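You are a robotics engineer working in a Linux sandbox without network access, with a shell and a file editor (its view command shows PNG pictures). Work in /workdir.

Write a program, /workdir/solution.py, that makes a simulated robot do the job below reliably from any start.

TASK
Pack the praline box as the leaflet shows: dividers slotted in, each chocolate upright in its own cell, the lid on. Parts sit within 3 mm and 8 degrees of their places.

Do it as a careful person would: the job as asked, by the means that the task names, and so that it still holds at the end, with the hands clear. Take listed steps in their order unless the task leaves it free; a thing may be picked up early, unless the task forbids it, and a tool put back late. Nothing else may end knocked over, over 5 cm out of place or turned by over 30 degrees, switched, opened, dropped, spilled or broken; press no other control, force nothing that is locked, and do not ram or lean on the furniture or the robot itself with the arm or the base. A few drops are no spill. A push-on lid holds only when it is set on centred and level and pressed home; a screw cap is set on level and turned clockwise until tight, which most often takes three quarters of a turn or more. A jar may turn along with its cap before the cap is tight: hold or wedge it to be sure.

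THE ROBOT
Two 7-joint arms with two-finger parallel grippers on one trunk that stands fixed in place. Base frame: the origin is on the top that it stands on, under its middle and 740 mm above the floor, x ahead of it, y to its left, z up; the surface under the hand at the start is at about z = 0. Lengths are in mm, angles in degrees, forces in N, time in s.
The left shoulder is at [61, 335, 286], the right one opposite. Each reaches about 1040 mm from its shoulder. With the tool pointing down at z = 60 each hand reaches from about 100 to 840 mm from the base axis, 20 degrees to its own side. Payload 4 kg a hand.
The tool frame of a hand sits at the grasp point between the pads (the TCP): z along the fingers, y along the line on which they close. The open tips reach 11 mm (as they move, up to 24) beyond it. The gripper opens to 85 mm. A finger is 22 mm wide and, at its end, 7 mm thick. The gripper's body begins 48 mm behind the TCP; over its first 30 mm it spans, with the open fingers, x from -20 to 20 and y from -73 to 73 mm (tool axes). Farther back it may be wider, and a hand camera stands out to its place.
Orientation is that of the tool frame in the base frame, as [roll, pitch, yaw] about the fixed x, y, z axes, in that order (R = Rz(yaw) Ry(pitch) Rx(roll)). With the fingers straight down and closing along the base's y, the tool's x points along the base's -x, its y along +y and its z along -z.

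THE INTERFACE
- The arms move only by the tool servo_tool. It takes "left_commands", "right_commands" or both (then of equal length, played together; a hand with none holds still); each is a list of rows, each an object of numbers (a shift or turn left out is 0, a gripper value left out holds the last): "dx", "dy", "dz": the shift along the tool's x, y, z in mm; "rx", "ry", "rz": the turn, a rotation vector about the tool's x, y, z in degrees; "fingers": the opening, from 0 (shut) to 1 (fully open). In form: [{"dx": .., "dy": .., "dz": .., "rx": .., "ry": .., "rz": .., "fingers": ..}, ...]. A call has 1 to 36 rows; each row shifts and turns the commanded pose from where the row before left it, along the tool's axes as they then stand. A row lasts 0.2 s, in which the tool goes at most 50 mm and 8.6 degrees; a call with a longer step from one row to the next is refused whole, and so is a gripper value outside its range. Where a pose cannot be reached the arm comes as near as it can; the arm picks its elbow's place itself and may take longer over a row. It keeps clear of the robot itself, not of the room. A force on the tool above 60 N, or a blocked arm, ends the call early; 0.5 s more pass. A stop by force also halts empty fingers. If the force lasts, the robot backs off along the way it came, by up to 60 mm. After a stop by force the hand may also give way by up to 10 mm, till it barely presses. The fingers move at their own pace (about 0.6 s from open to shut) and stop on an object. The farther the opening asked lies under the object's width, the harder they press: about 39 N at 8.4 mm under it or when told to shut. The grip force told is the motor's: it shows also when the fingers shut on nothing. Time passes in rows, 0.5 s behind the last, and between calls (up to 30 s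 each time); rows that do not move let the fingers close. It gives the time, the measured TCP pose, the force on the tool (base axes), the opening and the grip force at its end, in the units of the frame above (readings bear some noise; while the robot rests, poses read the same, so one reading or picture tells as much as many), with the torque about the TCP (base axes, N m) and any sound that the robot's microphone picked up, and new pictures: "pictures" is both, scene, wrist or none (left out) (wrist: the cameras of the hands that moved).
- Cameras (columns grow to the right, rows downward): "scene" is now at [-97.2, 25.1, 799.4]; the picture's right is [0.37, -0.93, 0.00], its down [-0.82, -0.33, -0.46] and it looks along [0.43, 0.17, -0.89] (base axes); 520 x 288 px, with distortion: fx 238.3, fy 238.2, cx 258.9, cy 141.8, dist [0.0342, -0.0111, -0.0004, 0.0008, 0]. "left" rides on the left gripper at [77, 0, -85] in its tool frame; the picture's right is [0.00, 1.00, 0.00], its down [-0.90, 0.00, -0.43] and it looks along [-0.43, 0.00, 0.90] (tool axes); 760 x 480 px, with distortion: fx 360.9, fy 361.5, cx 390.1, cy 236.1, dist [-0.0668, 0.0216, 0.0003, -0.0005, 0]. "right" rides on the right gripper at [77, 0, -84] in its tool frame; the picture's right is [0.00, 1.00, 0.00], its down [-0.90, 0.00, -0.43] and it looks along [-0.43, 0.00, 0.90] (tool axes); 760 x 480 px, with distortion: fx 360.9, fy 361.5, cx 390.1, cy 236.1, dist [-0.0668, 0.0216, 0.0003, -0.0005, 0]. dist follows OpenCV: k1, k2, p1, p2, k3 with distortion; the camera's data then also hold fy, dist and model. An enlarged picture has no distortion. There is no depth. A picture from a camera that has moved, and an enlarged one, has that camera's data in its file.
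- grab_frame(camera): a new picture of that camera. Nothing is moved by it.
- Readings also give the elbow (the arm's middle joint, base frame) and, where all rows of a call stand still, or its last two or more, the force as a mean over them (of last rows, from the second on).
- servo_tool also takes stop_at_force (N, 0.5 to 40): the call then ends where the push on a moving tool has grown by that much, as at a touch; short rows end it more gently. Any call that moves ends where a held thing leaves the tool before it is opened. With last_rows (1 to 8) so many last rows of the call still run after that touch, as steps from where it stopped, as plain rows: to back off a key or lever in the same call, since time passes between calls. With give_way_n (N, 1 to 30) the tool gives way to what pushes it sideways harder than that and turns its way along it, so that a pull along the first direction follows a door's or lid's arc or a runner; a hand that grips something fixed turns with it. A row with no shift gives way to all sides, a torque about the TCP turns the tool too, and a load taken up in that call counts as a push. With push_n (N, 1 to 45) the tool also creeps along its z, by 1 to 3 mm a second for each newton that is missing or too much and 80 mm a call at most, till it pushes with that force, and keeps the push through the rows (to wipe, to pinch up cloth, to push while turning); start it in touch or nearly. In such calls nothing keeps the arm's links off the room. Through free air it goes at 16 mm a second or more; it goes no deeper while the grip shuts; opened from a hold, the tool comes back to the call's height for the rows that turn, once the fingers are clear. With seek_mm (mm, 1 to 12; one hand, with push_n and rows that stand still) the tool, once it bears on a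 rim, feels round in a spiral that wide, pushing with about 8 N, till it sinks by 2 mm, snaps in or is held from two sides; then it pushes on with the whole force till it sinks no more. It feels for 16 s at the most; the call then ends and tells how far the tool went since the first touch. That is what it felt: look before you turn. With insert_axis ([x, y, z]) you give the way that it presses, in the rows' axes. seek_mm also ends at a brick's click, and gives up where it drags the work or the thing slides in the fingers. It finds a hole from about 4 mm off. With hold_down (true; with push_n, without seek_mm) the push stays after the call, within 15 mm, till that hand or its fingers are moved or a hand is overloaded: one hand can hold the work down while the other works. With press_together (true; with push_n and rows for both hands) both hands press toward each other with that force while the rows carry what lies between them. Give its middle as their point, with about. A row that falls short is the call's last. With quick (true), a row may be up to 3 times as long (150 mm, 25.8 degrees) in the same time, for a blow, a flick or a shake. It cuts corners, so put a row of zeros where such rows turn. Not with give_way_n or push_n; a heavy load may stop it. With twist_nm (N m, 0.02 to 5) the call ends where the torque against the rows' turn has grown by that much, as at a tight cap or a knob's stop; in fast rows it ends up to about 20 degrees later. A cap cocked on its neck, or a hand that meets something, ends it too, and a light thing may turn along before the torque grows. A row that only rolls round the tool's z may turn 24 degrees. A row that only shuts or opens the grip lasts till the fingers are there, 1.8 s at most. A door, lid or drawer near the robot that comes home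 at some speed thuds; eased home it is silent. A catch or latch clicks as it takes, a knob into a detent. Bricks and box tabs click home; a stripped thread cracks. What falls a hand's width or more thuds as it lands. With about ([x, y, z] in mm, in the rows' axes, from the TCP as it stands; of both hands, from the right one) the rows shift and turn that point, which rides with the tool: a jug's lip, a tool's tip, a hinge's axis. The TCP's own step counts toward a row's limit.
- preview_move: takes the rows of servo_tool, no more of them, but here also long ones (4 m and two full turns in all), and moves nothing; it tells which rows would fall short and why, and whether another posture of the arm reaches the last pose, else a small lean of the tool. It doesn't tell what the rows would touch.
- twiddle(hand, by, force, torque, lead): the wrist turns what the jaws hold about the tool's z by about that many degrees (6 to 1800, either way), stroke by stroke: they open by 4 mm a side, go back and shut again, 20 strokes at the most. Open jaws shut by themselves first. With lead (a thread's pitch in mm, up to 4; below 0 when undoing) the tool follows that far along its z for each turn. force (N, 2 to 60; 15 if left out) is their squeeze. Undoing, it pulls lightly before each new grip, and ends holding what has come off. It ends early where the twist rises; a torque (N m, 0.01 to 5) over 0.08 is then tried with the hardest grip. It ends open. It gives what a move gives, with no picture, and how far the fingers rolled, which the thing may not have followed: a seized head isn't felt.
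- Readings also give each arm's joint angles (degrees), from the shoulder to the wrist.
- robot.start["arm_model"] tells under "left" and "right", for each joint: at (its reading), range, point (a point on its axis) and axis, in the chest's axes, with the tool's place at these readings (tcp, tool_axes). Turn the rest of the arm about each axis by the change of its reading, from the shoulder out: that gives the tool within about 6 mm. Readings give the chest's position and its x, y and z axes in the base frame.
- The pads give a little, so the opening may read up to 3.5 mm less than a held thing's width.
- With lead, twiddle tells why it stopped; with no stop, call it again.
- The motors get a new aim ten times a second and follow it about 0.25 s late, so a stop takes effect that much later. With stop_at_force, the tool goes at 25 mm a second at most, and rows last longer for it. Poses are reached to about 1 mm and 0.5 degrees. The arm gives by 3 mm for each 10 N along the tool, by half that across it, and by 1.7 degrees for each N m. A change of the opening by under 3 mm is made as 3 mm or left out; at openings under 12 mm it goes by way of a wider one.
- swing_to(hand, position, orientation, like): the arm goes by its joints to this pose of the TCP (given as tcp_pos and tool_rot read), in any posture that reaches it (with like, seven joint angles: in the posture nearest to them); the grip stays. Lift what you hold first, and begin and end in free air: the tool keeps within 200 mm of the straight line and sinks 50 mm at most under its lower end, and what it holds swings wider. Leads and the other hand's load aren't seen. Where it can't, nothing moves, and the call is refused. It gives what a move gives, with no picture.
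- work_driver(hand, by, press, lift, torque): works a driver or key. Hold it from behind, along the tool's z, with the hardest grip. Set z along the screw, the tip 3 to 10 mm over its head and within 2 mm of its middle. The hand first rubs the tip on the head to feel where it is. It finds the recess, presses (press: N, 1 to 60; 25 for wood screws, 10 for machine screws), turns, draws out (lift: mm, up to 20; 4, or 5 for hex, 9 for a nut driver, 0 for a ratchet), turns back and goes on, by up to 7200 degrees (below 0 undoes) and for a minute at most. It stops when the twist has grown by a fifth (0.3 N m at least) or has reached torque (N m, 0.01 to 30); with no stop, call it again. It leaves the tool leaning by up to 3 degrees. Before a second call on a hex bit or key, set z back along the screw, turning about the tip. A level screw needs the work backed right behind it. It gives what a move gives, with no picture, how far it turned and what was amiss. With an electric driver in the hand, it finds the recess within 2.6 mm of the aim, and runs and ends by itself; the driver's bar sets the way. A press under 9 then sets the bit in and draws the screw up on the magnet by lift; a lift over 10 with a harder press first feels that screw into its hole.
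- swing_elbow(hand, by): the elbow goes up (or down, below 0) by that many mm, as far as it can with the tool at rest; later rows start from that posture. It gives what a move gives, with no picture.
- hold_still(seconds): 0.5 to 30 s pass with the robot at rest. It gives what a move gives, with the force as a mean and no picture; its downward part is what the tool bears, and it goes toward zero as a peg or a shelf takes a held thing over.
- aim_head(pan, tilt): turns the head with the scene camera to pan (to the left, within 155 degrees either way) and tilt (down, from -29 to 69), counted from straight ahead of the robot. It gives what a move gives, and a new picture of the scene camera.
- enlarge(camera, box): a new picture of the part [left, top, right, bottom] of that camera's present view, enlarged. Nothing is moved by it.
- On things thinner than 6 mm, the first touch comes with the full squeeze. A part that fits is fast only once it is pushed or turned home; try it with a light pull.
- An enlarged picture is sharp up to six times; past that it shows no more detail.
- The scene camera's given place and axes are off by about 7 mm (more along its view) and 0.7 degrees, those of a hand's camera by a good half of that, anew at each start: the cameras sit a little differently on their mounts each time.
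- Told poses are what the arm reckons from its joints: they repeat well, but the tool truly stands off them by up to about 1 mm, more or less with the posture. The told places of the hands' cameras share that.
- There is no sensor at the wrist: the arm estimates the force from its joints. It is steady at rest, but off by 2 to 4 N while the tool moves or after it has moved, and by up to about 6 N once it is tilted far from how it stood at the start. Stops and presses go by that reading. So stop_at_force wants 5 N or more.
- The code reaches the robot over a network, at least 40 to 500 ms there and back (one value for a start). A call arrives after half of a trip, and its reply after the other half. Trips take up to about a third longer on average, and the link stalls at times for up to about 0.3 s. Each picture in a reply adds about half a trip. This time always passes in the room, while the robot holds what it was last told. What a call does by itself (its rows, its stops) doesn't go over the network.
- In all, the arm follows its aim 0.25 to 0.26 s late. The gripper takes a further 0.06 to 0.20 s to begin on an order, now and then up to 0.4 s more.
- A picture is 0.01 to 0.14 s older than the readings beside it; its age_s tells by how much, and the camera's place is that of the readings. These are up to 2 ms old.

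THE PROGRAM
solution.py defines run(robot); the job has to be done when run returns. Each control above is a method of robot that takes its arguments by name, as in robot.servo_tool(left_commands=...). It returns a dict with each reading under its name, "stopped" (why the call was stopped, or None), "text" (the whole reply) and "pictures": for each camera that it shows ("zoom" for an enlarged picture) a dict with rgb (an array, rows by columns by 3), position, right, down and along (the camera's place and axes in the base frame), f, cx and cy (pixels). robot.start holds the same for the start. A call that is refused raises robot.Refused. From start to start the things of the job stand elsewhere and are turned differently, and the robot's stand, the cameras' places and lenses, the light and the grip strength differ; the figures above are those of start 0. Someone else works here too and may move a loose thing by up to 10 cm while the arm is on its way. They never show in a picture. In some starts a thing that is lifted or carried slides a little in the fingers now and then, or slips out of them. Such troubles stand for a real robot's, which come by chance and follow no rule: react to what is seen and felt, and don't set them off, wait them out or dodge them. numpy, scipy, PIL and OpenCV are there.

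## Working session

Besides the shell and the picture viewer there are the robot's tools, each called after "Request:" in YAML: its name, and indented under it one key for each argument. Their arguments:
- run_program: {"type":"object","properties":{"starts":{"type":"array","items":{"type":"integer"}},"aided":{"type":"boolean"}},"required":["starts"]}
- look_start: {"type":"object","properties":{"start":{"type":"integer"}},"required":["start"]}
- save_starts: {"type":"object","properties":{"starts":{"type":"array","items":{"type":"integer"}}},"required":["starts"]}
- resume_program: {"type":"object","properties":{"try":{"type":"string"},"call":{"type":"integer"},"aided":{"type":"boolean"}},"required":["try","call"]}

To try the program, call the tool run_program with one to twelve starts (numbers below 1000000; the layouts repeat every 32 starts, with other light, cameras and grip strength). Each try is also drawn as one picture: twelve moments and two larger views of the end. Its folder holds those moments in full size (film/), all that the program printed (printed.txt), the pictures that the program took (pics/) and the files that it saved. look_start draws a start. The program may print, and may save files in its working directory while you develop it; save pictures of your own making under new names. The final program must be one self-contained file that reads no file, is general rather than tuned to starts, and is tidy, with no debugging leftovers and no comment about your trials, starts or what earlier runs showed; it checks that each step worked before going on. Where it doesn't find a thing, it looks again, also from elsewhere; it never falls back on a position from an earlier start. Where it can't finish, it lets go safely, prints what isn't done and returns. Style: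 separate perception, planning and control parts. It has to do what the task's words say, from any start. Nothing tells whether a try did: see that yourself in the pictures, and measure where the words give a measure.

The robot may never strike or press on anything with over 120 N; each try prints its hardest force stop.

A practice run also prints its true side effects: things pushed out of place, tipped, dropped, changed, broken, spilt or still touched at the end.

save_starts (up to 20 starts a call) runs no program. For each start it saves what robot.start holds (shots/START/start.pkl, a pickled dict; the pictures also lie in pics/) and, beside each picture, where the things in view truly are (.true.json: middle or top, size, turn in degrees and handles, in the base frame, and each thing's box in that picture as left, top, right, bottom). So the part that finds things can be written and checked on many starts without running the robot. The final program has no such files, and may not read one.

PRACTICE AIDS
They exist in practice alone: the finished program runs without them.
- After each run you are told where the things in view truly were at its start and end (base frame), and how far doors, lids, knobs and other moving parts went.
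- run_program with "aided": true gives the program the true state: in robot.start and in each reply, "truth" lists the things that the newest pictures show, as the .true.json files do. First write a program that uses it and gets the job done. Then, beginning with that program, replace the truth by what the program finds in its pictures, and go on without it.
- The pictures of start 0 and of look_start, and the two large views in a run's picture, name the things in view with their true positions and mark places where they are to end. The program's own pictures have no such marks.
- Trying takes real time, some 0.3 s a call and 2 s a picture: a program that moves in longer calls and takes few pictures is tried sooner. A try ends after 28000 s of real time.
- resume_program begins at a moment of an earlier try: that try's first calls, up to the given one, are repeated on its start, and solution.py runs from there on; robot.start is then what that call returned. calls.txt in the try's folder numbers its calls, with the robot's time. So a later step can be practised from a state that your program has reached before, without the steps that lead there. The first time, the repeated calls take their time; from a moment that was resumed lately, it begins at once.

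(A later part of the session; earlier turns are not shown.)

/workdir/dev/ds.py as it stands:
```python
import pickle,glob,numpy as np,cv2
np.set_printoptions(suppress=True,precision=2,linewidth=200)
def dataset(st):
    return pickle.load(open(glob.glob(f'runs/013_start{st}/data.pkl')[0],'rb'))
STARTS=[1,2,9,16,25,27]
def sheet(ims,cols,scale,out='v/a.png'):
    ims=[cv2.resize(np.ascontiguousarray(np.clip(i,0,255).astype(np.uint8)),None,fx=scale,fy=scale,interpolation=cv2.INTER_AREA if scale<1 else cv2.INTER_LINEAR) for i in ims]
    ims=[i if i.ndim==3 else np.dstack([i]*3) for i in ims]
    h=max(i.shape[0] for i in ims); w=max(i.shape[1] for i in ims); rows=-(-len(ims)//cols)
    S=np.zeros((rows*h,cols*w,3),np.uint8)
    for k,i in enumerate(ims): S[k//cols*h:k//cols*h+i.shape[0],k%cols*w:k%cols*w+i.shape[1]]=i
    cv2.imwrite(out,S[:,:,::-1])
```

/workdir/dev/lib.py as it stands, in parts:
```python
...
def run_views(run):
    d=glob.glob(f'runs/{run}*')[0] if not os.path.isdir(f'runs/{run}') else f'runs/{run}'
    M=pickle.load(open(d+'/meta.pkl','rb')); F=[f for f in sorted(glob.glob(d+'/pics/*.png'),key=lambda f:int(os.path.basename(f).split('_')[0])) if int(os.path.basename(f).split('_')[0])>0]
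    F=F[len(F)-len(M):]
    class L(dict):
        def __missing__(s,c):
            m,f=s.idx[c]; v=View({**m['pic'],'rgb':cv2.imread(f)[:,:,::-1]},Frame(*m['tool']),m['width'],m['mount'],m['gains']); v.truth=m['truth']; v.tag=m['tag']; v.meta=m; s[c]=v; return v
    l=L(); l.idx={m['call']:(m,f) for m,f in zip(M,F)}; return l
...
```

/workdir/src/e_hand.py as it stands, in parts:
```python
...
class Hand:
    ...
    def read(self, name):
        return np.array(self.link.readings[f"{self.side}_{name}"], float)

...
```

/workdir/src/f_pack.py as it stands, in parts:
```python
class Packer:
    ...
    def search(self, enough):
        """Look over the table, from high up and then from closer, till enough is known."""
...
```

Request:
run_program:
  starts: [100,101,102,103,104,105,106,107,108,109,110,111]
  aided: true

```text
start 100: the program ran to its end; ended at 673 s after 378 calls; force stops 0; side effects: none; picture: runs/023_start100/film.png
truly, at the start (base frame, mm): long divider strip middle [159.0, 318.0, 22.0], turned -82.0 degrees; long divider strip middle [192.0, 323.0, 22.0], turned -82.0 degrees; short divider strip middle [225.0, 328.0, 22.0], turned -82.0 degrees; short divider strip middle [257.0, 333.0, 22.0], turned -82.0 degrees; ribboned lid middle [359.0, 348.0, 38.0], turned -82.0 degrees; cherry bonbon middle [261.0, -226.0, 16.0], turned -64.0 degrees; pistachio praline middle [330.0, -370.0, 16.0], turned -24.0 degrees; white truffle middle [296.0, -298.0, 16.0], turned 16.0 degrees; hazelnut praline middle [368.0, -264.0, 16.0], turned 56.0 degrees; foil bonbon middle [402.0, -336.0, 16.0], turned 96.0 degrees; hazelnut praline middle [333.0, -191.0, 16.0], turned 136.0 degrees; white truffle middle [232.0,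 -328.0, 16.0], turned 176.0 degrees; pistachio praline middle [267.0, -400.0, 16.0], turned -144.0 degrees; cherry bonbon middle [198.0, -256.0, 16.0], turned -104.0 degrees; praline tray middle [314.0, -289.0, 6.0], turned -64.0 degrees; praline box middle [325.0, 35.0, 34.0], turned -90.0 degrees
truly, at the end (base frame, mm): ribboned lid middle [326.0, 39.0, 52.0], turned 91.0 degrees

start 101: the program ran to its end; ended at 805 s after 509 calls; force stops 0; side effects: none; picture: runs/023_start101/film.png
truly, at the start (base frame, mm): long divider strip middle [133.0, 113.0, 22.0], turned -99.0 degrees; long divider strip middle [166.0, 108.0, 22.0], turned -99.0 degrees; short divider strip middle [198.0, 102.0, 22.0], turned -99.0 degrees; short divider strip middle [231.0, 97.0, 22.0], turned -99.0 degrees; ribboned lid middle [333.0, 80.0, 38.0], turned -99.0 degrees; cherry bonbon middle [233.0, -485.0, 16.0], turned -85.0 degrees; pistachio praline middle [246.0, -645.0, 16.0], turned -45.0 degrees; white truffle middle [239.0, -565.0, 16.0], turned -5.0 degrees; hazelnut praline middle [319.0, -559.0, 16.0], turned 35.0 degrees; foil bonbon middle [326.0, -639.0, 16.0], turned 75.0 degrees; hazelnut praline middle [313.0, -479.0, 16.0], turned 115.0 degrees; white truffle middle [170.0, -571.0, 16.0], turned 155.0 degrees; pistachio praline middle [176.0, -651.0, 16.0], turned -165.0 degrees; cherry bonbon middle [163.0, -491.0, 16.0], turned -125.0 degrees; praline box middle [325.0, -215.0, 34.0], turned -90.0 degrees; packing jig middle [325.0, -215.0, 13.0], turned -90.0 degrees
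truly, at the end (base frame, mm): ribboned lid middle [327.0, -215.0, 52.0], turned -90.0 degrees; praline tray middle [259.0, -564.0, 6.0], turned -85.0 degrees; fountain parts board middle [120.0, 940.0, 10.0], turned -90.0 degrees

start 102: the program ran to its end; ended at 776 s after 494 calls; force stops 0; side effects: none; picture: runs/023_start102/film.png
truly, at the start (base frame, mm): long divider strip middle [128.0, 108.0, 22.0], turned -94.0 degrees; long divider strip middle [161.0, 105.0, 22.0], turned -94.0 degrees; short divider strip middle [193.0, 103.0, 22.0], turned -94.0 degrees; short divider strip middle [226.0, 101.0, 22.0], turned -94.0 degrees; ribboned lid middle [329.0, 94.0, 38.0], turned -94.0 degrees; cherry bonbon middle [316.0, -477.0, 16.0], turned -114.0 degrees; white truffle middle [283.0, -550.0, 16.0], turned -34.0 degrees; hazelnut praline middle [356.0, -583.0, 16.0], turned 6.0 degrees; foil bonbon middle [323.0, -656.0, 16.0], turned 46.0 degrees; hazelnut praline middle [389.0, -510.0, 16.0], turned 86.0 degrees; cherry bonbon middle [252.0, -448.0, 16.0], turned -154.0 degrees; praline tray middle [301.0, -558.0, 6.0], turned -114.0 degrees; praline leaflet middle [615.0, -209.0, 133.0], turned -91.0 degrees; praline box middle [325.0, -215.0, 34.0], turned -90.0 degrees; packing jig middle [325.0, -215.0, 13.0], turned -90.0 degrees; divider board middle [260.0, 98.0, 10.0], turned -94.0 degrees
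truly, at the end (base frame, mm): ribboned lid middle [326.0, -216.0, 52.0], turned 90.0 degrees; praline tray middle [301.0, -558.0, 6.0], turned -114.0 degrees

start 103: the program ran to its end; ended at 743 s after 468 calls; force stops 0; side effects: none; picture: runs/023_start103/film.png
truly, at the start (base frame, mm): long divider strip middle [169.0, 319.0, 22.0], turned -85.0 degrees; long divider strip middle [202.0, 322.0, 22.0], turned -85.0 degrees; short divider strip middle [235.0, 325.0, 22.0], turned -85.0 degrees; short divider strip middle [267.0, 328.0, 22.0], turned -85.0 degrees; ribboned lid middle [370.0, 337.0, 38.0], turned -85.0 degrees; cherry bonbon middle [300.0, -279.0, 16.0], turned -87.0 degrees; pistachio praline middle [309.0, -438.0, 16.0], turned -47.0 degrees; white truffle middle [305.0, -359.0, 16.0], turned -7.0 degrees; hazelnut praline middle [385.0, -354.0, 16.0], turned 33.0 degrees; foil bonbon middle [389.0, -434.0, 16.0], turned 73.0 degrees; hazelnut praline middle [380.0, -274.0, 16.0], turned 113.0 degrees; white truffle middle [235.0, -363.0, 16.0], turned 153.0 degrees; pistachio praline middle [239.0, -443.0, 16.0], turned -167.0 degrees; cherry bonbon middle [230.0, -283.0, 16.0], turned -127.0 degrees; praline leaflet middle [611.0, -95.0, 133.0], turned -93.0 degrees; praline box middle [325.0, -15.0, 34.0], turned -90.0 degrees
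truly, at the end (base frame, mm): ribboned lid middle [323.0, -12.0, 52.0], turned -90.0 degrees

start 104: the program ran to its end; ended at 581 s after 389 calls; force stops 0; side effects: none; picture: runs/023_start104/film.png
truly, at the start (base frame, mm): long divider strip middle [179.0, 282.0, 22.0], turned -88.0 degrees; long divider strip middle [212.0, 283.0, 22.0], turned -88.0 degrees; short divider strip middle [245.0, 284.0, 22.0], turned -88.0 degrees; short divider strip middle [278.0, 285.0, 22.0], turned -88.0 degrees; ribboned lid middle [381.0, 288.0, 38.0], turned -88.0 degrees; cherry bonbon middle [327.0, -259.0, 16.0], turned -95.0 degrees; pistachio praline middle [313.0, -419.0, 16.0], turned -55.0 degrees; white truffle middle [320.0, -339.0, 16.0], turned -15.0 degrees; hazelnut praline middle [400.0, -346.0, 16.0], turned 25.0 degrees; foil bonbon middle [393.0, -425.0, 16.0], turned 65.0 degrees; hazelnut praline middle [406.0, -266.0, 16.0], turned 105.0 degrees; white truffle middle [250.0, -333.0, 16.0], turned 145.0 degrees; pistachio praline middle [244.0, -413.0, 16.0], turned -175.0 degrees; cherry bonbon middle [257.0, -253.0, 16.0], turned -135.0 degrees; praline leaflet middle [623.0, -25.0, 133.0], turned -89.0 degrees; praline tray middle [340.0, -341.0, 6.0], turned -95.0 degrees
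truly, at the end (base frame, mm): ribboned lid middle [325.0, -16.0, 52.0], turned -90.0 degrees

start 105: the program ran to its end; ended at 702 s after 464 calls; force stops 0; side effects: none; picture: runs/023_start105/film.png
truly, at the start (base frame, mm): long divider strip middle [206.0, 61.0, 22.0], turned -84.0 degrees; long divider strip middle [238.0, 65.0, 22.0], turned -84.0 degrees; short divider strip middle [271.0, 68.0, 22.0], turned -84.0 degrees; short divider strip middle [304.0, 72.0, 22.0], turned -84.0 degrees; ribboned lid middle [406.0, 83.0, 38.0], turned -84.0 degrees; cherry bonbon middle [239.0, -475.0, 16.0], turned -83.0 degrees; pistachio praline middle [260.0, -634.0, 16.0], turned -43.0 degrees; white truffle middle [250.0, -555.0, 16.0], turned -3.0 degrees; hazelnut praline middle [329.0, -544.0, 16.0], turned 37.0 degrees; foil bonbon middle [339.0, -624.0, 16.0], turned 77.0 degrees; hazelnut praline middle [319.0, -465.0, 16.0], turned 117.0 degrees; white truffle middle [180.0, -564.0, 16.0], turned 157.0 degrees; pistachio praline middle [191.0, -643.0, 16.0], turned -163.0 degrees; cherry bonbon middle [170.0, -484.0, 16.0], turned -123.0 degrees; praline tray middle [270.0, -552.0, 6.0], turned -83.0 degrees; praline leaflet middle [622.0, -214.0, 133.0], turned -88.0 degrees
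truly, at the end (base frame, mm): ribboned lid middle [325.0, -214.0, 52.0], turned 90.0 degrees; praline tray middle [270.0, -552.0, 6.0], turned -83.0 degrees

start 106: the program ran to its end; ended at 1014 s after 543 calls; force stops 0; side effects: none; picture: runs/023_start106/film.png
truly, at the start (base frame, mm): long divider strip middle [163.0, 325.0, 22.0], turned -102.0 degrees; long divider strip middle [196.0, 319.0, 22.0], turned -102.0 degrees; short divider strip middle [228.0, 312.0, 22.0], turned -102.0 degrees; short divider strip middle [260.0, 306.0, 22.0], turned -102.0 degrees; ribboned lid middle [361.0, 285.0, 38.0], turned -102.0 degrees; cherry bonbon middle [279.0, -285.0, 16.0], turned -82.0 degrees; pistachio praline middle [303.0, -443.0, 16.0], turned -42.0 degrees; white truffle middle [291.0, -364.0, 16.0], turned -2.0 degrees; hazelnut praline middle [370.0, -352.0, 16.0], turned 38.0 degrees; foil bonbon middle [382.0, -432.0, 16.0], turned 78.0 degrees; hazelnut praline middle [358.0, -273.0, 16.0], turned 118.0 degrees; white truffle middle [222.0, -375.0, 16.0], turned 158.0 degrees; pistachio praline middle [233.0, -454.0, 16.0], turned -162.0 degrees; cherry bonbon middle [210.0, -295.0, 16.0], turned -122.0 degrees; praline leaflet middle [603.0, -101.0, 133.0], turned -92.0 degrees; praline box middle [325.0, -15.0, 34.0], turned -90.0 degrees
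truly, at the end (base frame, mm): long divider strip middle [162.0, 326.0, 22.0], turned -102.0 degrees; ribboned lid middle [324.0, -15.0, 52.0], turned 90.0 degrees
long: the fingers closed on nothing
long: the hand could not get there
long: the hand could not get there
long: the hand could not get there
long: the hand could not get there
hazelnut: the fingers closed on nothing

start 107: the program ran to its end; ended at 844 s after 462 calls; force stops 0; side effects: none; picture: runs/023_start107/film.png
truly, at the start (base frame, mm): long divider strip middle [127.0, 118.0, 22.0], turned -102.0 degrees; long divider strip middle [159.0, 111.0, 22.0], turned -102.0 degrees; short divider strip middle [191.0, 104.0, 22.0], turned -102.0 degrees; short divider strip middle [223.0, 98.0, 22.0], turned -102.0 degrees; ribboned lid middle [324.0, 76.0, 38.0], turned -102.0 degrees; cherry bonbon middle [285.0, -477.0, 16.0], turned -94.0 degrees; pistachio praline middle [273.0, -636.0, 16.0], turned -54.0 degrees; white truffle middle [279.0, -556.0, 16.0], turned -14.0 degrees; hazelnut praline middle [358.0, -562.0, 16.0], turned 26.0 degrees; foil bonbon middle [353.0, -642.0, 16.0], turned 66.0 degrees; hazelnut praline middle [364.0, -483.0, 16.0], turned 106.0 degrees; praline leaflet middle [573.0, -208.0, 133.0], turned -89.0 degrees; praline tray middle [299.0, -558.0, 6.0], turned -94.0 degrees; praline box middle [325.0, -215.0, 34.0], turned -90.0 degrees; packing jig middle [325.0, -215.0, 13.0], turned -90.0 degrees; divider board middle [257.0, 91.0, 10.0], turned -102.0 degrees
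truly, at the end (base frame, mm): ribboned lid middle [326.0, -215.0, 52.0], turned -90.0 degrees; praline tray middle [299.0, -558.0, 6.0], turned -94.0 degrees; fountain parts board middle [120.0, 940.0, 10.0], turned -90.0 degrees

start 108: the program ran to its end; ended at 1974 s after 1018 calls; force stops 0; side effects: none; picture: runs/023_start108/film.png
truly, at the start (base frame, mm): short divider strip middle [225.0, 527.0, 22.0], turned -93.0 degrees; short divider strip middle [257.0, 525.0, 22.0], turned -93.0 degrees; ribboned lid middle [360.0, 519.0, 38.0], turned -93.0 degrees; cherry bonbon middle [231.0, -12.0, 16.0], turned -92.0 degrees; pistachio praline middle [225.0, -171.0, 16.0], turned -52.0 degrees; white truffle middle [228.0, -91.0, 16.0], turned -12.0 degrees; hazelnut praline middle [308.0, -94.0, 16.0], turned 28.0 degrees; foil bonbon middle [305.0, -174.0, 16.0], turned 68.0 degrees; hazelnut praline middle [311.0, -14.0, 16.0], turned 108.0 degrees; white truffle middle [158.0, -89.0, 16.0], turned 148.0 degrees; pistachio praline middle [155.0, -169.0, 16.0], turned -172.0 degrees; cherry bonbon middle [161.0, -9.0, 16.0], turned -132.0 degrees; praline box middle [325.0, 185.0, 34.0], turned -90.0 degrees; packing jig middle [325.0, 185.0, 13.0], turned -90.0 degrees; praline leaflet middle [618.0, 121.0, 133.0], turned -92.0 degrees; praline tray middle [248.0, -92.0, 6.0], turned -92.0 degrees
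truly, at the end (base frame, mm): long divider strip middle [306.0, 160.0, 39.0], turned 94.0 degrees; long divider strip middle [348.0, 181.0, 31.0], turned 90.0 degrees; short divider strip middle [326.0, 155.0, 43.0], turned 177.0 degrees; short divider strip middle [326.0, 204.0, 41.0], turned 177.0 degrees; ribboned lid middle [360.0, 516.0, 38.0], turned -94.0 degrees; cherry bonbon middle [372.0, 133.0, 34.0], turned -50.0 degrees; pistachio praline middle [280.0, 180.0, 36.0], turned -89.0 degrees; white truffle middle [276.0, 132.0, 36.0], turned 77.0 degrees; hazelnut praline middle [326.0, 229.0, 34.0], turned -15.0 degrees; foil bonbon middle [329.0, 180.0, 34.0], turned 51.0 degrees; hazelnut praline middle [327.0, 132.0, 34.0], turned 146.0 degrees; white truffle middle [372.0, 228.0, 34.0], turned -167.0 degrees; pistachio praline middle [371.0, 179.0, 34.0], turned -145.0 degrees; cherry bonbon middle [275.0, 229.0, 36.0], turned -89.0 degrees; divider board middle [291.0, 523.0, 10.0], turned -93.0 degrees
white: it does not stand in its cell
white: it is not to be seen
white: it is not to be seen
white: it is not to be seen
white: it is not to be seen
pistachio: it stays off the middle of its cell
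lid: it rests on the rim
lid: it rests on the rim
lid: it rests on the rim
lid: it rests on the rim
lid: it rests on the rim

start 109: the program ran to its end; ended at 813 s after 468 calls; force stops 0; side effects: none; picture: runs/023_start109/film.png
truly, at the start (base frame, mm): long divider strip middle [216.0, 384.0, 22.0], turned -86.0 degrees; long divider strip middle [248.0, 387.0, 22.0], turned -86.0 degrees; short divider strip middle [281.0, 389.0, 22.0], turned -86.0 degrees; short divider strip middle [314.0, 391.0, 22.0], turned -86.0 degrees; ribboned lid middle [417.0, 399.0, 38.0], turned -86.0 degrees; cherry bonbon middle [316.0, -178.0, 16.0], turned -108.0 degrees; pistachio praline middle [267.0, -330.0, 16.0], turned -68.0 degrees; white truffle middle [291.0, -254.0, 16.0], turned -28.0 degrees; hazelnut praline middle [367.0, -279.0, 16.0], turned 12.0 degrees; foil bonbon middle [343.0, -355.0, 16.0], turned 52.0 degrees; hazelnut praline middle [392.0, -203.0, 16.0], turned 92.0 degrees; white truffle middle [225.0, -233.0, 16.0], turned 132.0 degrees; pistachio praline middle [200.0, -309.0, 16.0], turned 172.0 degrees; cherry bonbon middle [249.0, -157.0, 16.0], turned -148.0 degrees; praline leaflet middle [629.0, 85.0, 133.0], turned -90.0 degrees; praline box middle [325.0, 85.0, 34.0], turned -90.0 degrees
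truly, at the end (base frame, mm): ribboned lid middle [325.0, 84.0, 52.0], turned -90.0 degrees

start 110: the program ran to its end; ended at 732 s after 402 calls; force stops 0; side effects: none; picture: runs/023_start110/film.png
truly, at the start (base frame, mm): long divider strip middle [201.0, 313.0, 22.0], turned -94.0 degrees; long divider strip middle [234.0, 311.0, 22.0], turned -94.0 degrees; short divider strip middle [267.0, 309.0, 22.0], turned -94.0 degrees; short divider strip middle [300.0, 306.0, 22.0], turned -94.0 degrees; ribboned lid middle [403.0, 300.0, 38.0], turned -94.0 degrees; cherry bonbon middle [292.0, -262.0, 16.0], turned -95.0 degrees; pistachio praline middle [278.0, -422.0, 16.0], turned -55.0 degrees; white truffle middle [285.0, -342.0, 16.0], turned -15.0 degrees; hazelnut praline middle [364.0, -349.0, 16.0], turned 25.0 degrees; foil bonbon middle [357.0, -429.0, 16.0], turned 65.0 degrees; hazelnut praline middle [372.0, -270.0, 16.0], turned 105.0 degrees; white truffle middle [215.0, -336.0, 16.0], turned 145.0 degrees; pistachio praline middle [208.0, -416.0, 16.0], turned -175.0 degrees; cherry bonbon middle [222.0, -256.0, 16.0], turned -135.0 degrees; praline leaflet middle [617.0, 16.0, 133.0], turned -88.0 degrees; praline box middle [325.0, -15.0, 34.0], turned -90.0 degrees
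truly, at the end (base frame, mm): ribboned lid middle [324.0, -16.0, 52.0], turned 90.0 degrees

start 111: the program ran to its end; ended at 981 s after 596 calls; force stops 0; side effects: none; picture: runs/023_start111/film.png
truly, at the start (base frame, mm): long divider strip middle [151.0, 62.0, 22.0], turned -88.0 degrees; long divider strip middle [184.0, 63.0, 22.0], turned -88.0 degrees; short divider strip middle [217.0, 65.0, 22.0], turned -88.0 degrees; short divider strip middle [250.0, 66.0, 22.0], turned -88.0 degrees; ribboned lid middle [353.0, 70.0, 38.0], turned -88.0 degrees; cherry bonbon middle [253.0, -460.0, 16.0], turned -79.0 degrees; pistachio praline middle [282.0, -618.0, 16.0], turned -39.0 degrees; white truffle middle [267.0, -539.0, 16.0], turned 1.0 degrees; hazelnut praline middle [346.0, -524.0, 16.0], turned 41.0 degrees; foil bonbon middle [361.0, -603.0, 16.0], turned 81.0 degrees; hazelnut praline middle [331.0, -446.0, 16.0], turned 121.0 degrees; white truffle middle [199.0, -552.0, 16.0], turned 161.0 degrees; pistachio praline middle [213.0, -630.0, 16.0], turned -159.0 degrees; cherry bonbon middle [184.0, -473.0, 16.0], turned -119.0 degrees; praline leaflet middle [591.0, -171.0, 133.0], turned -85.0 degrees; praline tray middle [287.0, -535.0, 6.0], turned -79.0 degrees
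truly, at the end (base frame, mm): ribboned lid middle [326.0, -215.0, 52.0], turned 90.0 degrees; praline tray middle [287.0, -535.0, 6.0], turned -79.0 degrees
```

```bash
cd /workdir; cat > dev/sum.py <<'E'
import sys,glob,re,numpy as np
for d in sorted(glob.glob(f'runs/{sys.argv[1]}_start*'),key=lambda d:int(d.split('start')[1])):
    try: L=open(d+'/log.txt').read().splitlines()
    except FileNotFoundError: continue
    last={};n=0
    for l in L:
        m=re.search(r'CELL (\w+) (\[.*?\]) \[(.*?)\] ([\d.]+) .*?(TRUE \[(.*?)\] t(\d+))?$',l)
        if m: last[m[2]]=(np.hypot(*map(float,m[3].split())),float(m[4]),np.linalg.norm(list(map(float,m[6].split()))) if m[6] else -1)
    a=np.array(list(last.values())) if last else np.zeros((1,3))
    c=lambda k:sum(k in l for l in L)
    sq=next((l.split('squeeze')[1] for l in L if 'squeeze' in l),'')
    print(d[5:],f'sq{sq} cells {len(last)} meas {a[:,0].max():.1f} sup {a[:,1].min():.2f} true {a[:,2].max():.1f} pinches {c("  pinch")} short {c("SHORT")} notthere {c("NOT THERE")}')
    for l in L:
        if re.search('SETBACK|SLIP|ODD' if len(sys.argv)<3 else sys.argv[2],l): print('    ',l[:150])
E
python3 dev/sum.py 023
```

```text
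023_start100 sq 33.0 32.9 cells 9 meas 1.4 sup 0.54 true 131.6 pinches 5 short 0 notthere 0
023_start101 sq 25.0 28.3 cells 9 meas 1.7 sup 0.77 true 2.1 pinches 15 short 3 notthere 2
023_start102 sq 35.0 35.5 cells 9 meas 1.7 sup 0.81 true 1.7 pinches 15 short 1 notthere 0
023_start103 sq 29.3 29.2 cells 9 meas 1.4 sup 0.50 true 1.7 pinches 9 short 1 notthere 1
023_start104 sq 28.4 28.3 cells 9 meas 1.5 sup 0.56 true 1.5 pinches 7 short 0 notthere 1
023_start105 sq 33.0 33.0 cells 9 meas 1.6 sup 0.96 true 1.6 pinches 15 short 0 notthere 0
023_start106 sq 19.8 18.4 cells 9 meas 1.6 sup 0.60 true 1.7 pinches 14 short 11 notthere 1
     [74 151] SETBACK long the fingers closed on nothing
     [85 172] SETBACK long the hand could not get there
     [95 190] SETBACK long the hand could not get there
     [107 213] SETBACK long the hand could not get there
     [117 232] SETBACK long the hand could not get there
     [207 410] SETBACK hazelnut the fingers closed on nothing
023_start107 sq 26.5 29.9 cells 9 meas 1.4 sup 0.83 true 1.6 pinches 13 short 1 notthere 0
023_start108 sq 14.9 15.7 cells 9 meas 8.7 sup 0.40 true 7.7 pinches 17 short 5 notthere 0
     [261 486] SETBACK white it does not stand in its cell
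     [346 654] SETBACK white it is not to be seen
     [433 824] SETBACK white it is not to be seen
     [517 984] SETBACK white it is not to be seen
     [607 1166] SETBACK white it is not to be seen
     [775 1463] SETBACK pistachio it stays off the middle of its cell
     [898 1684] SETBACK lid it rests on the rim
     [921 1740] SETBACK lid it rests on the rim
     [947 1805] SETBACK lid it rests on the rim
     [977 1874] SETBACK lid it rests on the rim
     [1007 1944] SETBACK lid it rests on the rim
023_start109 sq 31.3 33.0 cells 9 meas 1.6 sup 0.50 true 2.1 pinches 8 short 3 notthere 0
023_start110 sq 26.0 24.4 cells 9 meas 1.4 sup 0.71 true 2.0 pinches 8 short 0 notthere 0
023_start111 sq 36.1 34.3 cells 9 meas 1.5 sup 0.83 true 2.6 pinches 18 short 2 notthere 0
```

```bash
cd /workdir; grep -v "  box" runs/023_start106/log.txt | head -60 | cut -c1-190; echo; grep -v "  box" runs/023_start108/log.txt | head -50 | cut -c1-170
```

```text
[6 22] squeeze 19.8 18.4
[15 40] lag right [2.59 0.56] []
[22 57] lag left [2.92 0.45] []
[23 59] SHORT left [3.15 0.45] None [-17.8  -9.4 -42.4 109.5  -0.8  66.  -24.8] [ 34.31  -7.97   0.   110.59   7.93  66.79 -36.76]
[29 71] lag left [1.69 0.4 ] []
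[31 80] lag right [1.81 0.17] []
[45 100] calib right 6 [-0.59 -1.37 -1.47  0.14  0.09 -0.62] (324.3 -15.0 0.0 | 0.0 0.0 -0.0) 1.0
[45 100] plan long right 0.06 [0.   0.   9.76] 78.06 5.0 90.0
[49 110] lag right [1.95 0.46] []
[51 111]   part (194.8 319.1 13.0 | 0.0 0.0 78.4) TRUE 196 319 22 y-102 t0
[54 117]   grip 2.4 19.6 (-2.3 -0.2 34.0 | -179.9 -5.1 -0.0) [ 2.2 -1.3 -0.4]
[55 118] lag right [1.93 0.23] []
[58 124]    ends -0.85 -1.07 0.91
[58 124]   held (-0.8 0.4 0.0 | 0.0 0.0 -0.1) 0.16 2.4 TRUE 336 -27 73 y-90 t0
[61 129]    ends 0.98 0.46 0.68
[61 129]   held (1.0 0.4 0.0 | -0.0 0.0 0.0) 0.38 2.4 TRUE 347 -14 54 y-90 t0
[61 129]   in along 0.46 lat 0.57 0.74 z 44.9 pitch -0.00 [ 1.2 -0.7 -0.8]
[63 134]   down along -0.28 lat 0.13 0.07 z 22.0 pitch 0.10 [ 1.  -1.8  2.5]
[66 136] END long TRUE 347 -14 31 y-90 t0 TRUE 325 -14 34 y-90 t0
[66 136] plan long right 1.05 [42.   0.   8.8] 78.11 0.0 90.0
[70 143]   part (161.5 323.5 13.0 | 0.0 0.0 78.4) TRUE 163 325 22 y-102 t0
[71 145] lag right [31.08  0.35] ['right hand out of reach, approached as far as the arm can']
[72 147] SHORT right [31.08  0.35] None [82.  68.2  8.2 27.6 -7.8 84.2 -0.1] [81.   69.38  0.   30.67  0.   79.96 -2.62]
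[74 151] SETBACK long the fingers closed on nothing
[78 157] plan long right 2.44 [42.   0.   8.8] 78.53 0.0 90.0
[79 161] lag right [2.39 0.26] []
[82 167] lag right [32.49  1.  ] ['right hand out of reach, approached as far as the arm can']
[83 168] SHORT right [32.56  1.  ] None [ 81.9  63.8  11.6  36.6 -10.5  80.4   4.6] [80.91 68.81  0.   26.43  0.   84.76 -2.38]
[84 170] lag right [13.81  0.  ] ['right hand out of reach, approached as far as the arm can']
[85 172] SHORT right [13.91  0.  ] None [ 80.4  63.2  11.2  18.9 -10.   98.5   2.8] [ 78.86  64.38   0.    13.74   0.1  102.07   0.66]
[85 172] SETBACK long the hand could not get there
[89 177] plan long right 3.42 [42.   0.   8.8] 78.7 0.0 90.0
[92 186] lag right [31.75  0.49] ['right hand out of reach, approached as far as the arm can']
[93 188] SHORT right [31.75  0.49] None [ 82.7  63.9  14.8  36.9 -13.7  80.6   5.4] [80.87 68.81  0.   26.43  0.   84.76 -2.17]
[94 189] lag right [109.6   0. ] ['right hand out of reach, approached as far as the arm can']
[95 190] SHORT right [109.5   0. ] None [ 82.7  63.5  14.8  36.2 -13.6  81.6   5.3] [ 78.78  64.32   0.    13.9   -0.2  101.99   0.28]
[95 190] SETBACK long the hand could not get there
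[98 196] lag right [1.63 0.22] []
[100 198] plan long right 4.38 [42.   0.   8.8] 78.24 0.0 90.0
[101 202] lag right [2.15 0.17] []
[104 209] lag right [31.76  0.89] ['right hand out of reach, approached as far as the arm can']
[105 210] SHORT right [31.86  0.89] None [ 83.5  63.7  17.2  37.4 -15.4  80.3   6. ] [80.84 68.77  0.   26.53  0.   84.7  -2.6 ]
[106 212] lag right [18.12  0.1 ] ['right hand out of reach, approached as far as the arm can']
[107 213] SHORT right [18.43  0.  ] None [ 81.7  62.2  16.7  22.2 -14.6  96.5   3.7] [ 78.92  63.96   0.    14.68   0.2  101.46   0.22]
[107 213] SETBACK long the hand could not get there
[111 218] plan long right 5.43 [42.   0.   8.8] 78.37 0.0 90.0
[114 228] lag right [32.96  1.05] ['right hand out of reach, approached as far as the arm can']
[115 229] SHORT right [32.92  1.07] None [ 84.6  63.5  20.4  38.5 -18.3  79.8   7.5] [80.88 68.71  0.   26.65  0.   84.64 -2.51]
[116 231] lag right [11.    0.24] ['right hand out of reach, approached as far as the arm can']
[117 232] SHORT right [12.01  0.22] None [ 81.9  62.1  19.7  21.3 -17.5  97.5   4.5] [78.88 62.73  0.   17.42  0.2  99.65  0.56]
[117 232] SETBACK long the hand could not get there
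[121 237] plan short right 0.01 [0.   0.   9.76] 78.7 5.0 0.0
[122 242] lag right [2.14 0.42] []
[127 250]   part (259.4 305.8 13.0 | 0.0 0.0 78.4) TRUE 260 306 22 y-102 t0
[128 253] lag right [2.25 0.38] []
[131 258]   grip 2.4 20.1 (-1.4 0.2 33.5 | 179.9 -5.3 0.1) [ 3.  -0.3  0.4]
[134 263]    ends -0.54 -0.93 1.0
[134 263]   held (-0.5 0.1 0.0 | 0.0 0.0 0.1) 0.31 2.4 TRUE 312 0 73 y-180 t1
[137 268]    ends 0.41 -0.5 0.78
[137 268]   held (0.4 0.3 0.0 | -0.0 0.0 0.0) 0.71 2.4 TRUE 326 11 54 y180 t0

[6 22] squeeze 14.9 15.7
[18 49] lag left [3.32 0.42] []
[19 51] SHORT left [3.3 0.2] None [-18.7 -10.6 -42.9 110.   -1.8  66.  -23.8] [ 34.34  -7.97   0.   110.61   7.94  66.77 -36.8 ]
[36 77] calib left 6 [ 0.87 -2.35 -1.16 -0.21  0.24  0.18] (325.3 184.7 0.0 | 0.0 0.0 0.1) 0.99
[36 77] plan long left 0.23 [ 0.    0.   11.65] 87.17 -15.0 -90.0
[41 92]   part (190.8 527.7 13.0 | 0.0 0.0 86.6) TRUE 192 529 22 y-93 t0
[44 98]   grip 2.2 14.3 (5.9 -0.9 34.1 | 179.9 15.0 0.0) [-1.1  0.2  1.9]
[47 106]    ends 1.36 None 0.67
[47 106]   held (1.4 -1.3 0.0 | 0.0 0.0 0.1) None 2.2 TRUE 337 194 73 y90 t0
[50 110]    ends -0.91 None 0.75
[50 110]   held (-0.9 0.2 0.0 | 0.0 0.0 -0.2) None 2.2 TRUE 348 184 54 y90 t0
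[50 110]   in along -1.10 lat 0.18 1.04 z 45.0 pitch 0.00 [-1.1  3.2  1.8]
[52 116]   down along -0.82 lat 0.04 0.46 z 22.7 pitch -0.20 [0.5 5.4 4.8]
[54 118] lag left [1.51 0.24] []
[56 120] END long TRUE 347 183 31 y90 t0 TRUE 325 184 34 y-90 t0
[60 128] plan long left 0.23 [ 0.    0.   11.65] 86.43 -15.0 -90.0
[64 139]   part (157.9 529.4 13.0 | 0.0 0.0 86.6) TRUE 159 531 22 y-93 t0
[67 146]   grip 2.2 14.6 (6.1 0.2 34.1 | -179.8 15.0 -0.3) [-1.5  0.3  1. ]
[70 153]    ends 1.59 3.09 1.0
[70 153]   held (1.6 0.6 0.0 | 0.0 0.0 -0.3) -0.79 2.2 TRUE 312 193 72 y90 t0
[73 158]    ends -4.58 1.48 0.98
[73 158]   held (-4.6 -0.1 0.0 | -0.0 0.0 -0.1) -3.16 2.2 TRUE 302 183 52 y90 t0
[73 158]   in along -5.06 lat -0.89 -0.45 z 41.3 pitch -0.30 [0.3 3.2 2.5]
[75 162]   down along -3.09 lat -0.62 -0.26 z 38.5 pitch -0.50 [-1.2  4.1  0.7]
[77 165]   down along -1.59 lat 0.47 0.84 z 38.0 pitch -0.50 [-0.6  3.6  1.9]
[79 169]   down along 0.23 lat -1.24 -1.44 z 32.5 pitch 0.30 [-2.   0.8  3.2]
[81 172]   down along 0.43 lat 0.61 -0.85 z 32.5 pitch 0.30 [-1.1  0.9  3. ]
[83 175]   down along 0.04 lat -0.68 1.14 z 32.1 pitch -0.00 [-1.1  0.4  2. ]
[85 178]   down along 0.74 lat 2.27 2.84 z 32.5 pitch -0.00 [-0.5  1.1  1.6]
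[87 181]   down along 0.27 lat -2.56 -2.06 z 32.5 pitch -0.10 [0.2 1.4 1.8]
[90 184] END long TRUE 300 177 45 y90 t11 TRUE 325 181 34 y-90 t0
[90 184] plan short left 0.12 [0.   0.   9.76] 86.51 -5.0 0.0
[94 193]   part (256.7 524.4 13.0 | 0.0 0.0 86.5) TRUE 257 525 22 y-93 t0
[97 199]   grip 2.2 14.5 (2.2 -0.2 32.5 | -179.7 5.1 -0.2) [-0.4  0.9  3.3]
[100 204]    ends 0.25 0.66 0.71
[100 204]   held (0.2 -0.4 0.0 | 0.0 0.0 -0.1) -0.28 2.2 TRUE 314 195 73 y180 t0
[102 209] lag left [2.51 0.36] []
[104 210]    ends -2.24 -3.16 0.77
[104 210]   held (-2.2 -0.0 0.0 | 0.0 0.0 -0.1) 0.61 2.2 TRUE 326 206 56 y-180 t2
[104 210]   in along -2.51 lat -0.18 0.17 z 47.0 pitch -0.30 [-1.9  0.7  8.4]
[105 212] lag left [4.28 0.59] []
[106 214] SHORT left [4.2  0.59] None [ 19.5  25.4  -3.8 127.4  -1.   32.5 -22.2] [ 22.95  25.74   0.   127.77  -3.35  31.34 -20.36]
[107 216]   down along -1.51 lat -0.30 0.13 z 45.7 pitch -0.30 [-1.3  1.1  1.2]
[108 217] lag left [2.69 0.32] []
[110 220]   down along -1.44 lat 0.13 0.10 z 44.9 pitch 0.00 [-1.5  0.8  2.4]
[111 221] lag left [1.95 0.54] []
[113 224]   down along -1.69 lat -0.85 -1.13 z 43.5 pitch 0.10 [-0.6  1.   1.2]
[114 225] lag left [2.   0.42] []
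[116 229]   down along -1.99 lat 0.28 -1.76 z 35.6 pitch 0.10 [0.  0.5 1.2]
[118 232]   down along -1.55 lat -1.30 0.43 z 31.8 pitch 0.00 [-1.5  0.   1.8]
```

```bash
cd /workdir; cat > dev/t31.py <<'E'
exec(open('dev/lib.py').read())
import sys
V=run_views(sys.argv[1])
ims=[V[int(c)].rgb for c in sys.argv[2].split(',')]
sheet(ims,int(sys.argv[3]) if len(sys.argv)>3 else 2,float(sys.argv[4]) if len(sys.argv)>4 else 1)
E
python3 dev/t31.py 023_start108 70,73,90,50; grep CELL runs/023_start100/log.txt | cut -c1-120
```

```text
[160 275] CELL foil [0. 0.] [0.8 1. ] 0.98 foil right 0.0 14.0 TRUE [-1.  0.  0.] t0
[174 302] CELL hazelnut [0. 1.] [-2.7   1.08] 0.85 hazelnut right 0.0 14.0 TRUE [  3.  -97.4   0. ] t0
[188 328] CELL hazelnut [ 0. -1.] [-0.05  1.44] 0.75 hazelnut right 0.0 14.0 TRUE [ 3.  -0.6  0. ] t0
[202 355] CELL pistachio [1. 0.] [0.53 2.07] 0.73 pistachio right 0.0 14.0 TRUE [-89.4  -2.    0. ] t0
[216 390] CELL pistachio [-1.  0.] [ 0.34 -0.89] 0.54 pistachio right 120.0 14.0 TRUE [-0.6 -2.   0. ] t0
[250 460] CELL white [1. 1.] [-0.63  1.17] 0.98 white left 0.0 14.0 TRUE [-87.4 -98.4   0. ] t0
[266 489] CELL white [-1. -1.] [-1.    0.98] 0.94 white left 60.0 14.0 TRUE [ 1.4 -1.6  0. ] t0
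[280 514] CELL cherry [ 1. -1.] [-0.75 -0.12] 1.0 cherry left 30.0 14.0 TRUE [-88.4  96.4   0. ] t0
[295 541] CELL cherry [-1.  1.] [ 0.07 -0.01] 0.98 cherry left 60.0 14.0 TRUE [ 0.4 -0.4  0. ] t0
[317 573] CELL hazelnut [0. 1.] [-1.35  1.65] 0.88 hazelnut left 0.0 14.0 TRUE [-1.  -1.4  0. ] t0
[329 589] CELL hazelnut [0. 1.] [0.5  0.02] 0.83 hazelnut left 0.0 14.0 TRUE [-1.  -1.4  0. ] t0
[351 622] CELL pistachio [1. 0.] [-1.12  0.78] 1.0 pistachio left 0.0 14.0 TRUE [-1.4  1.   0. ] t0
```

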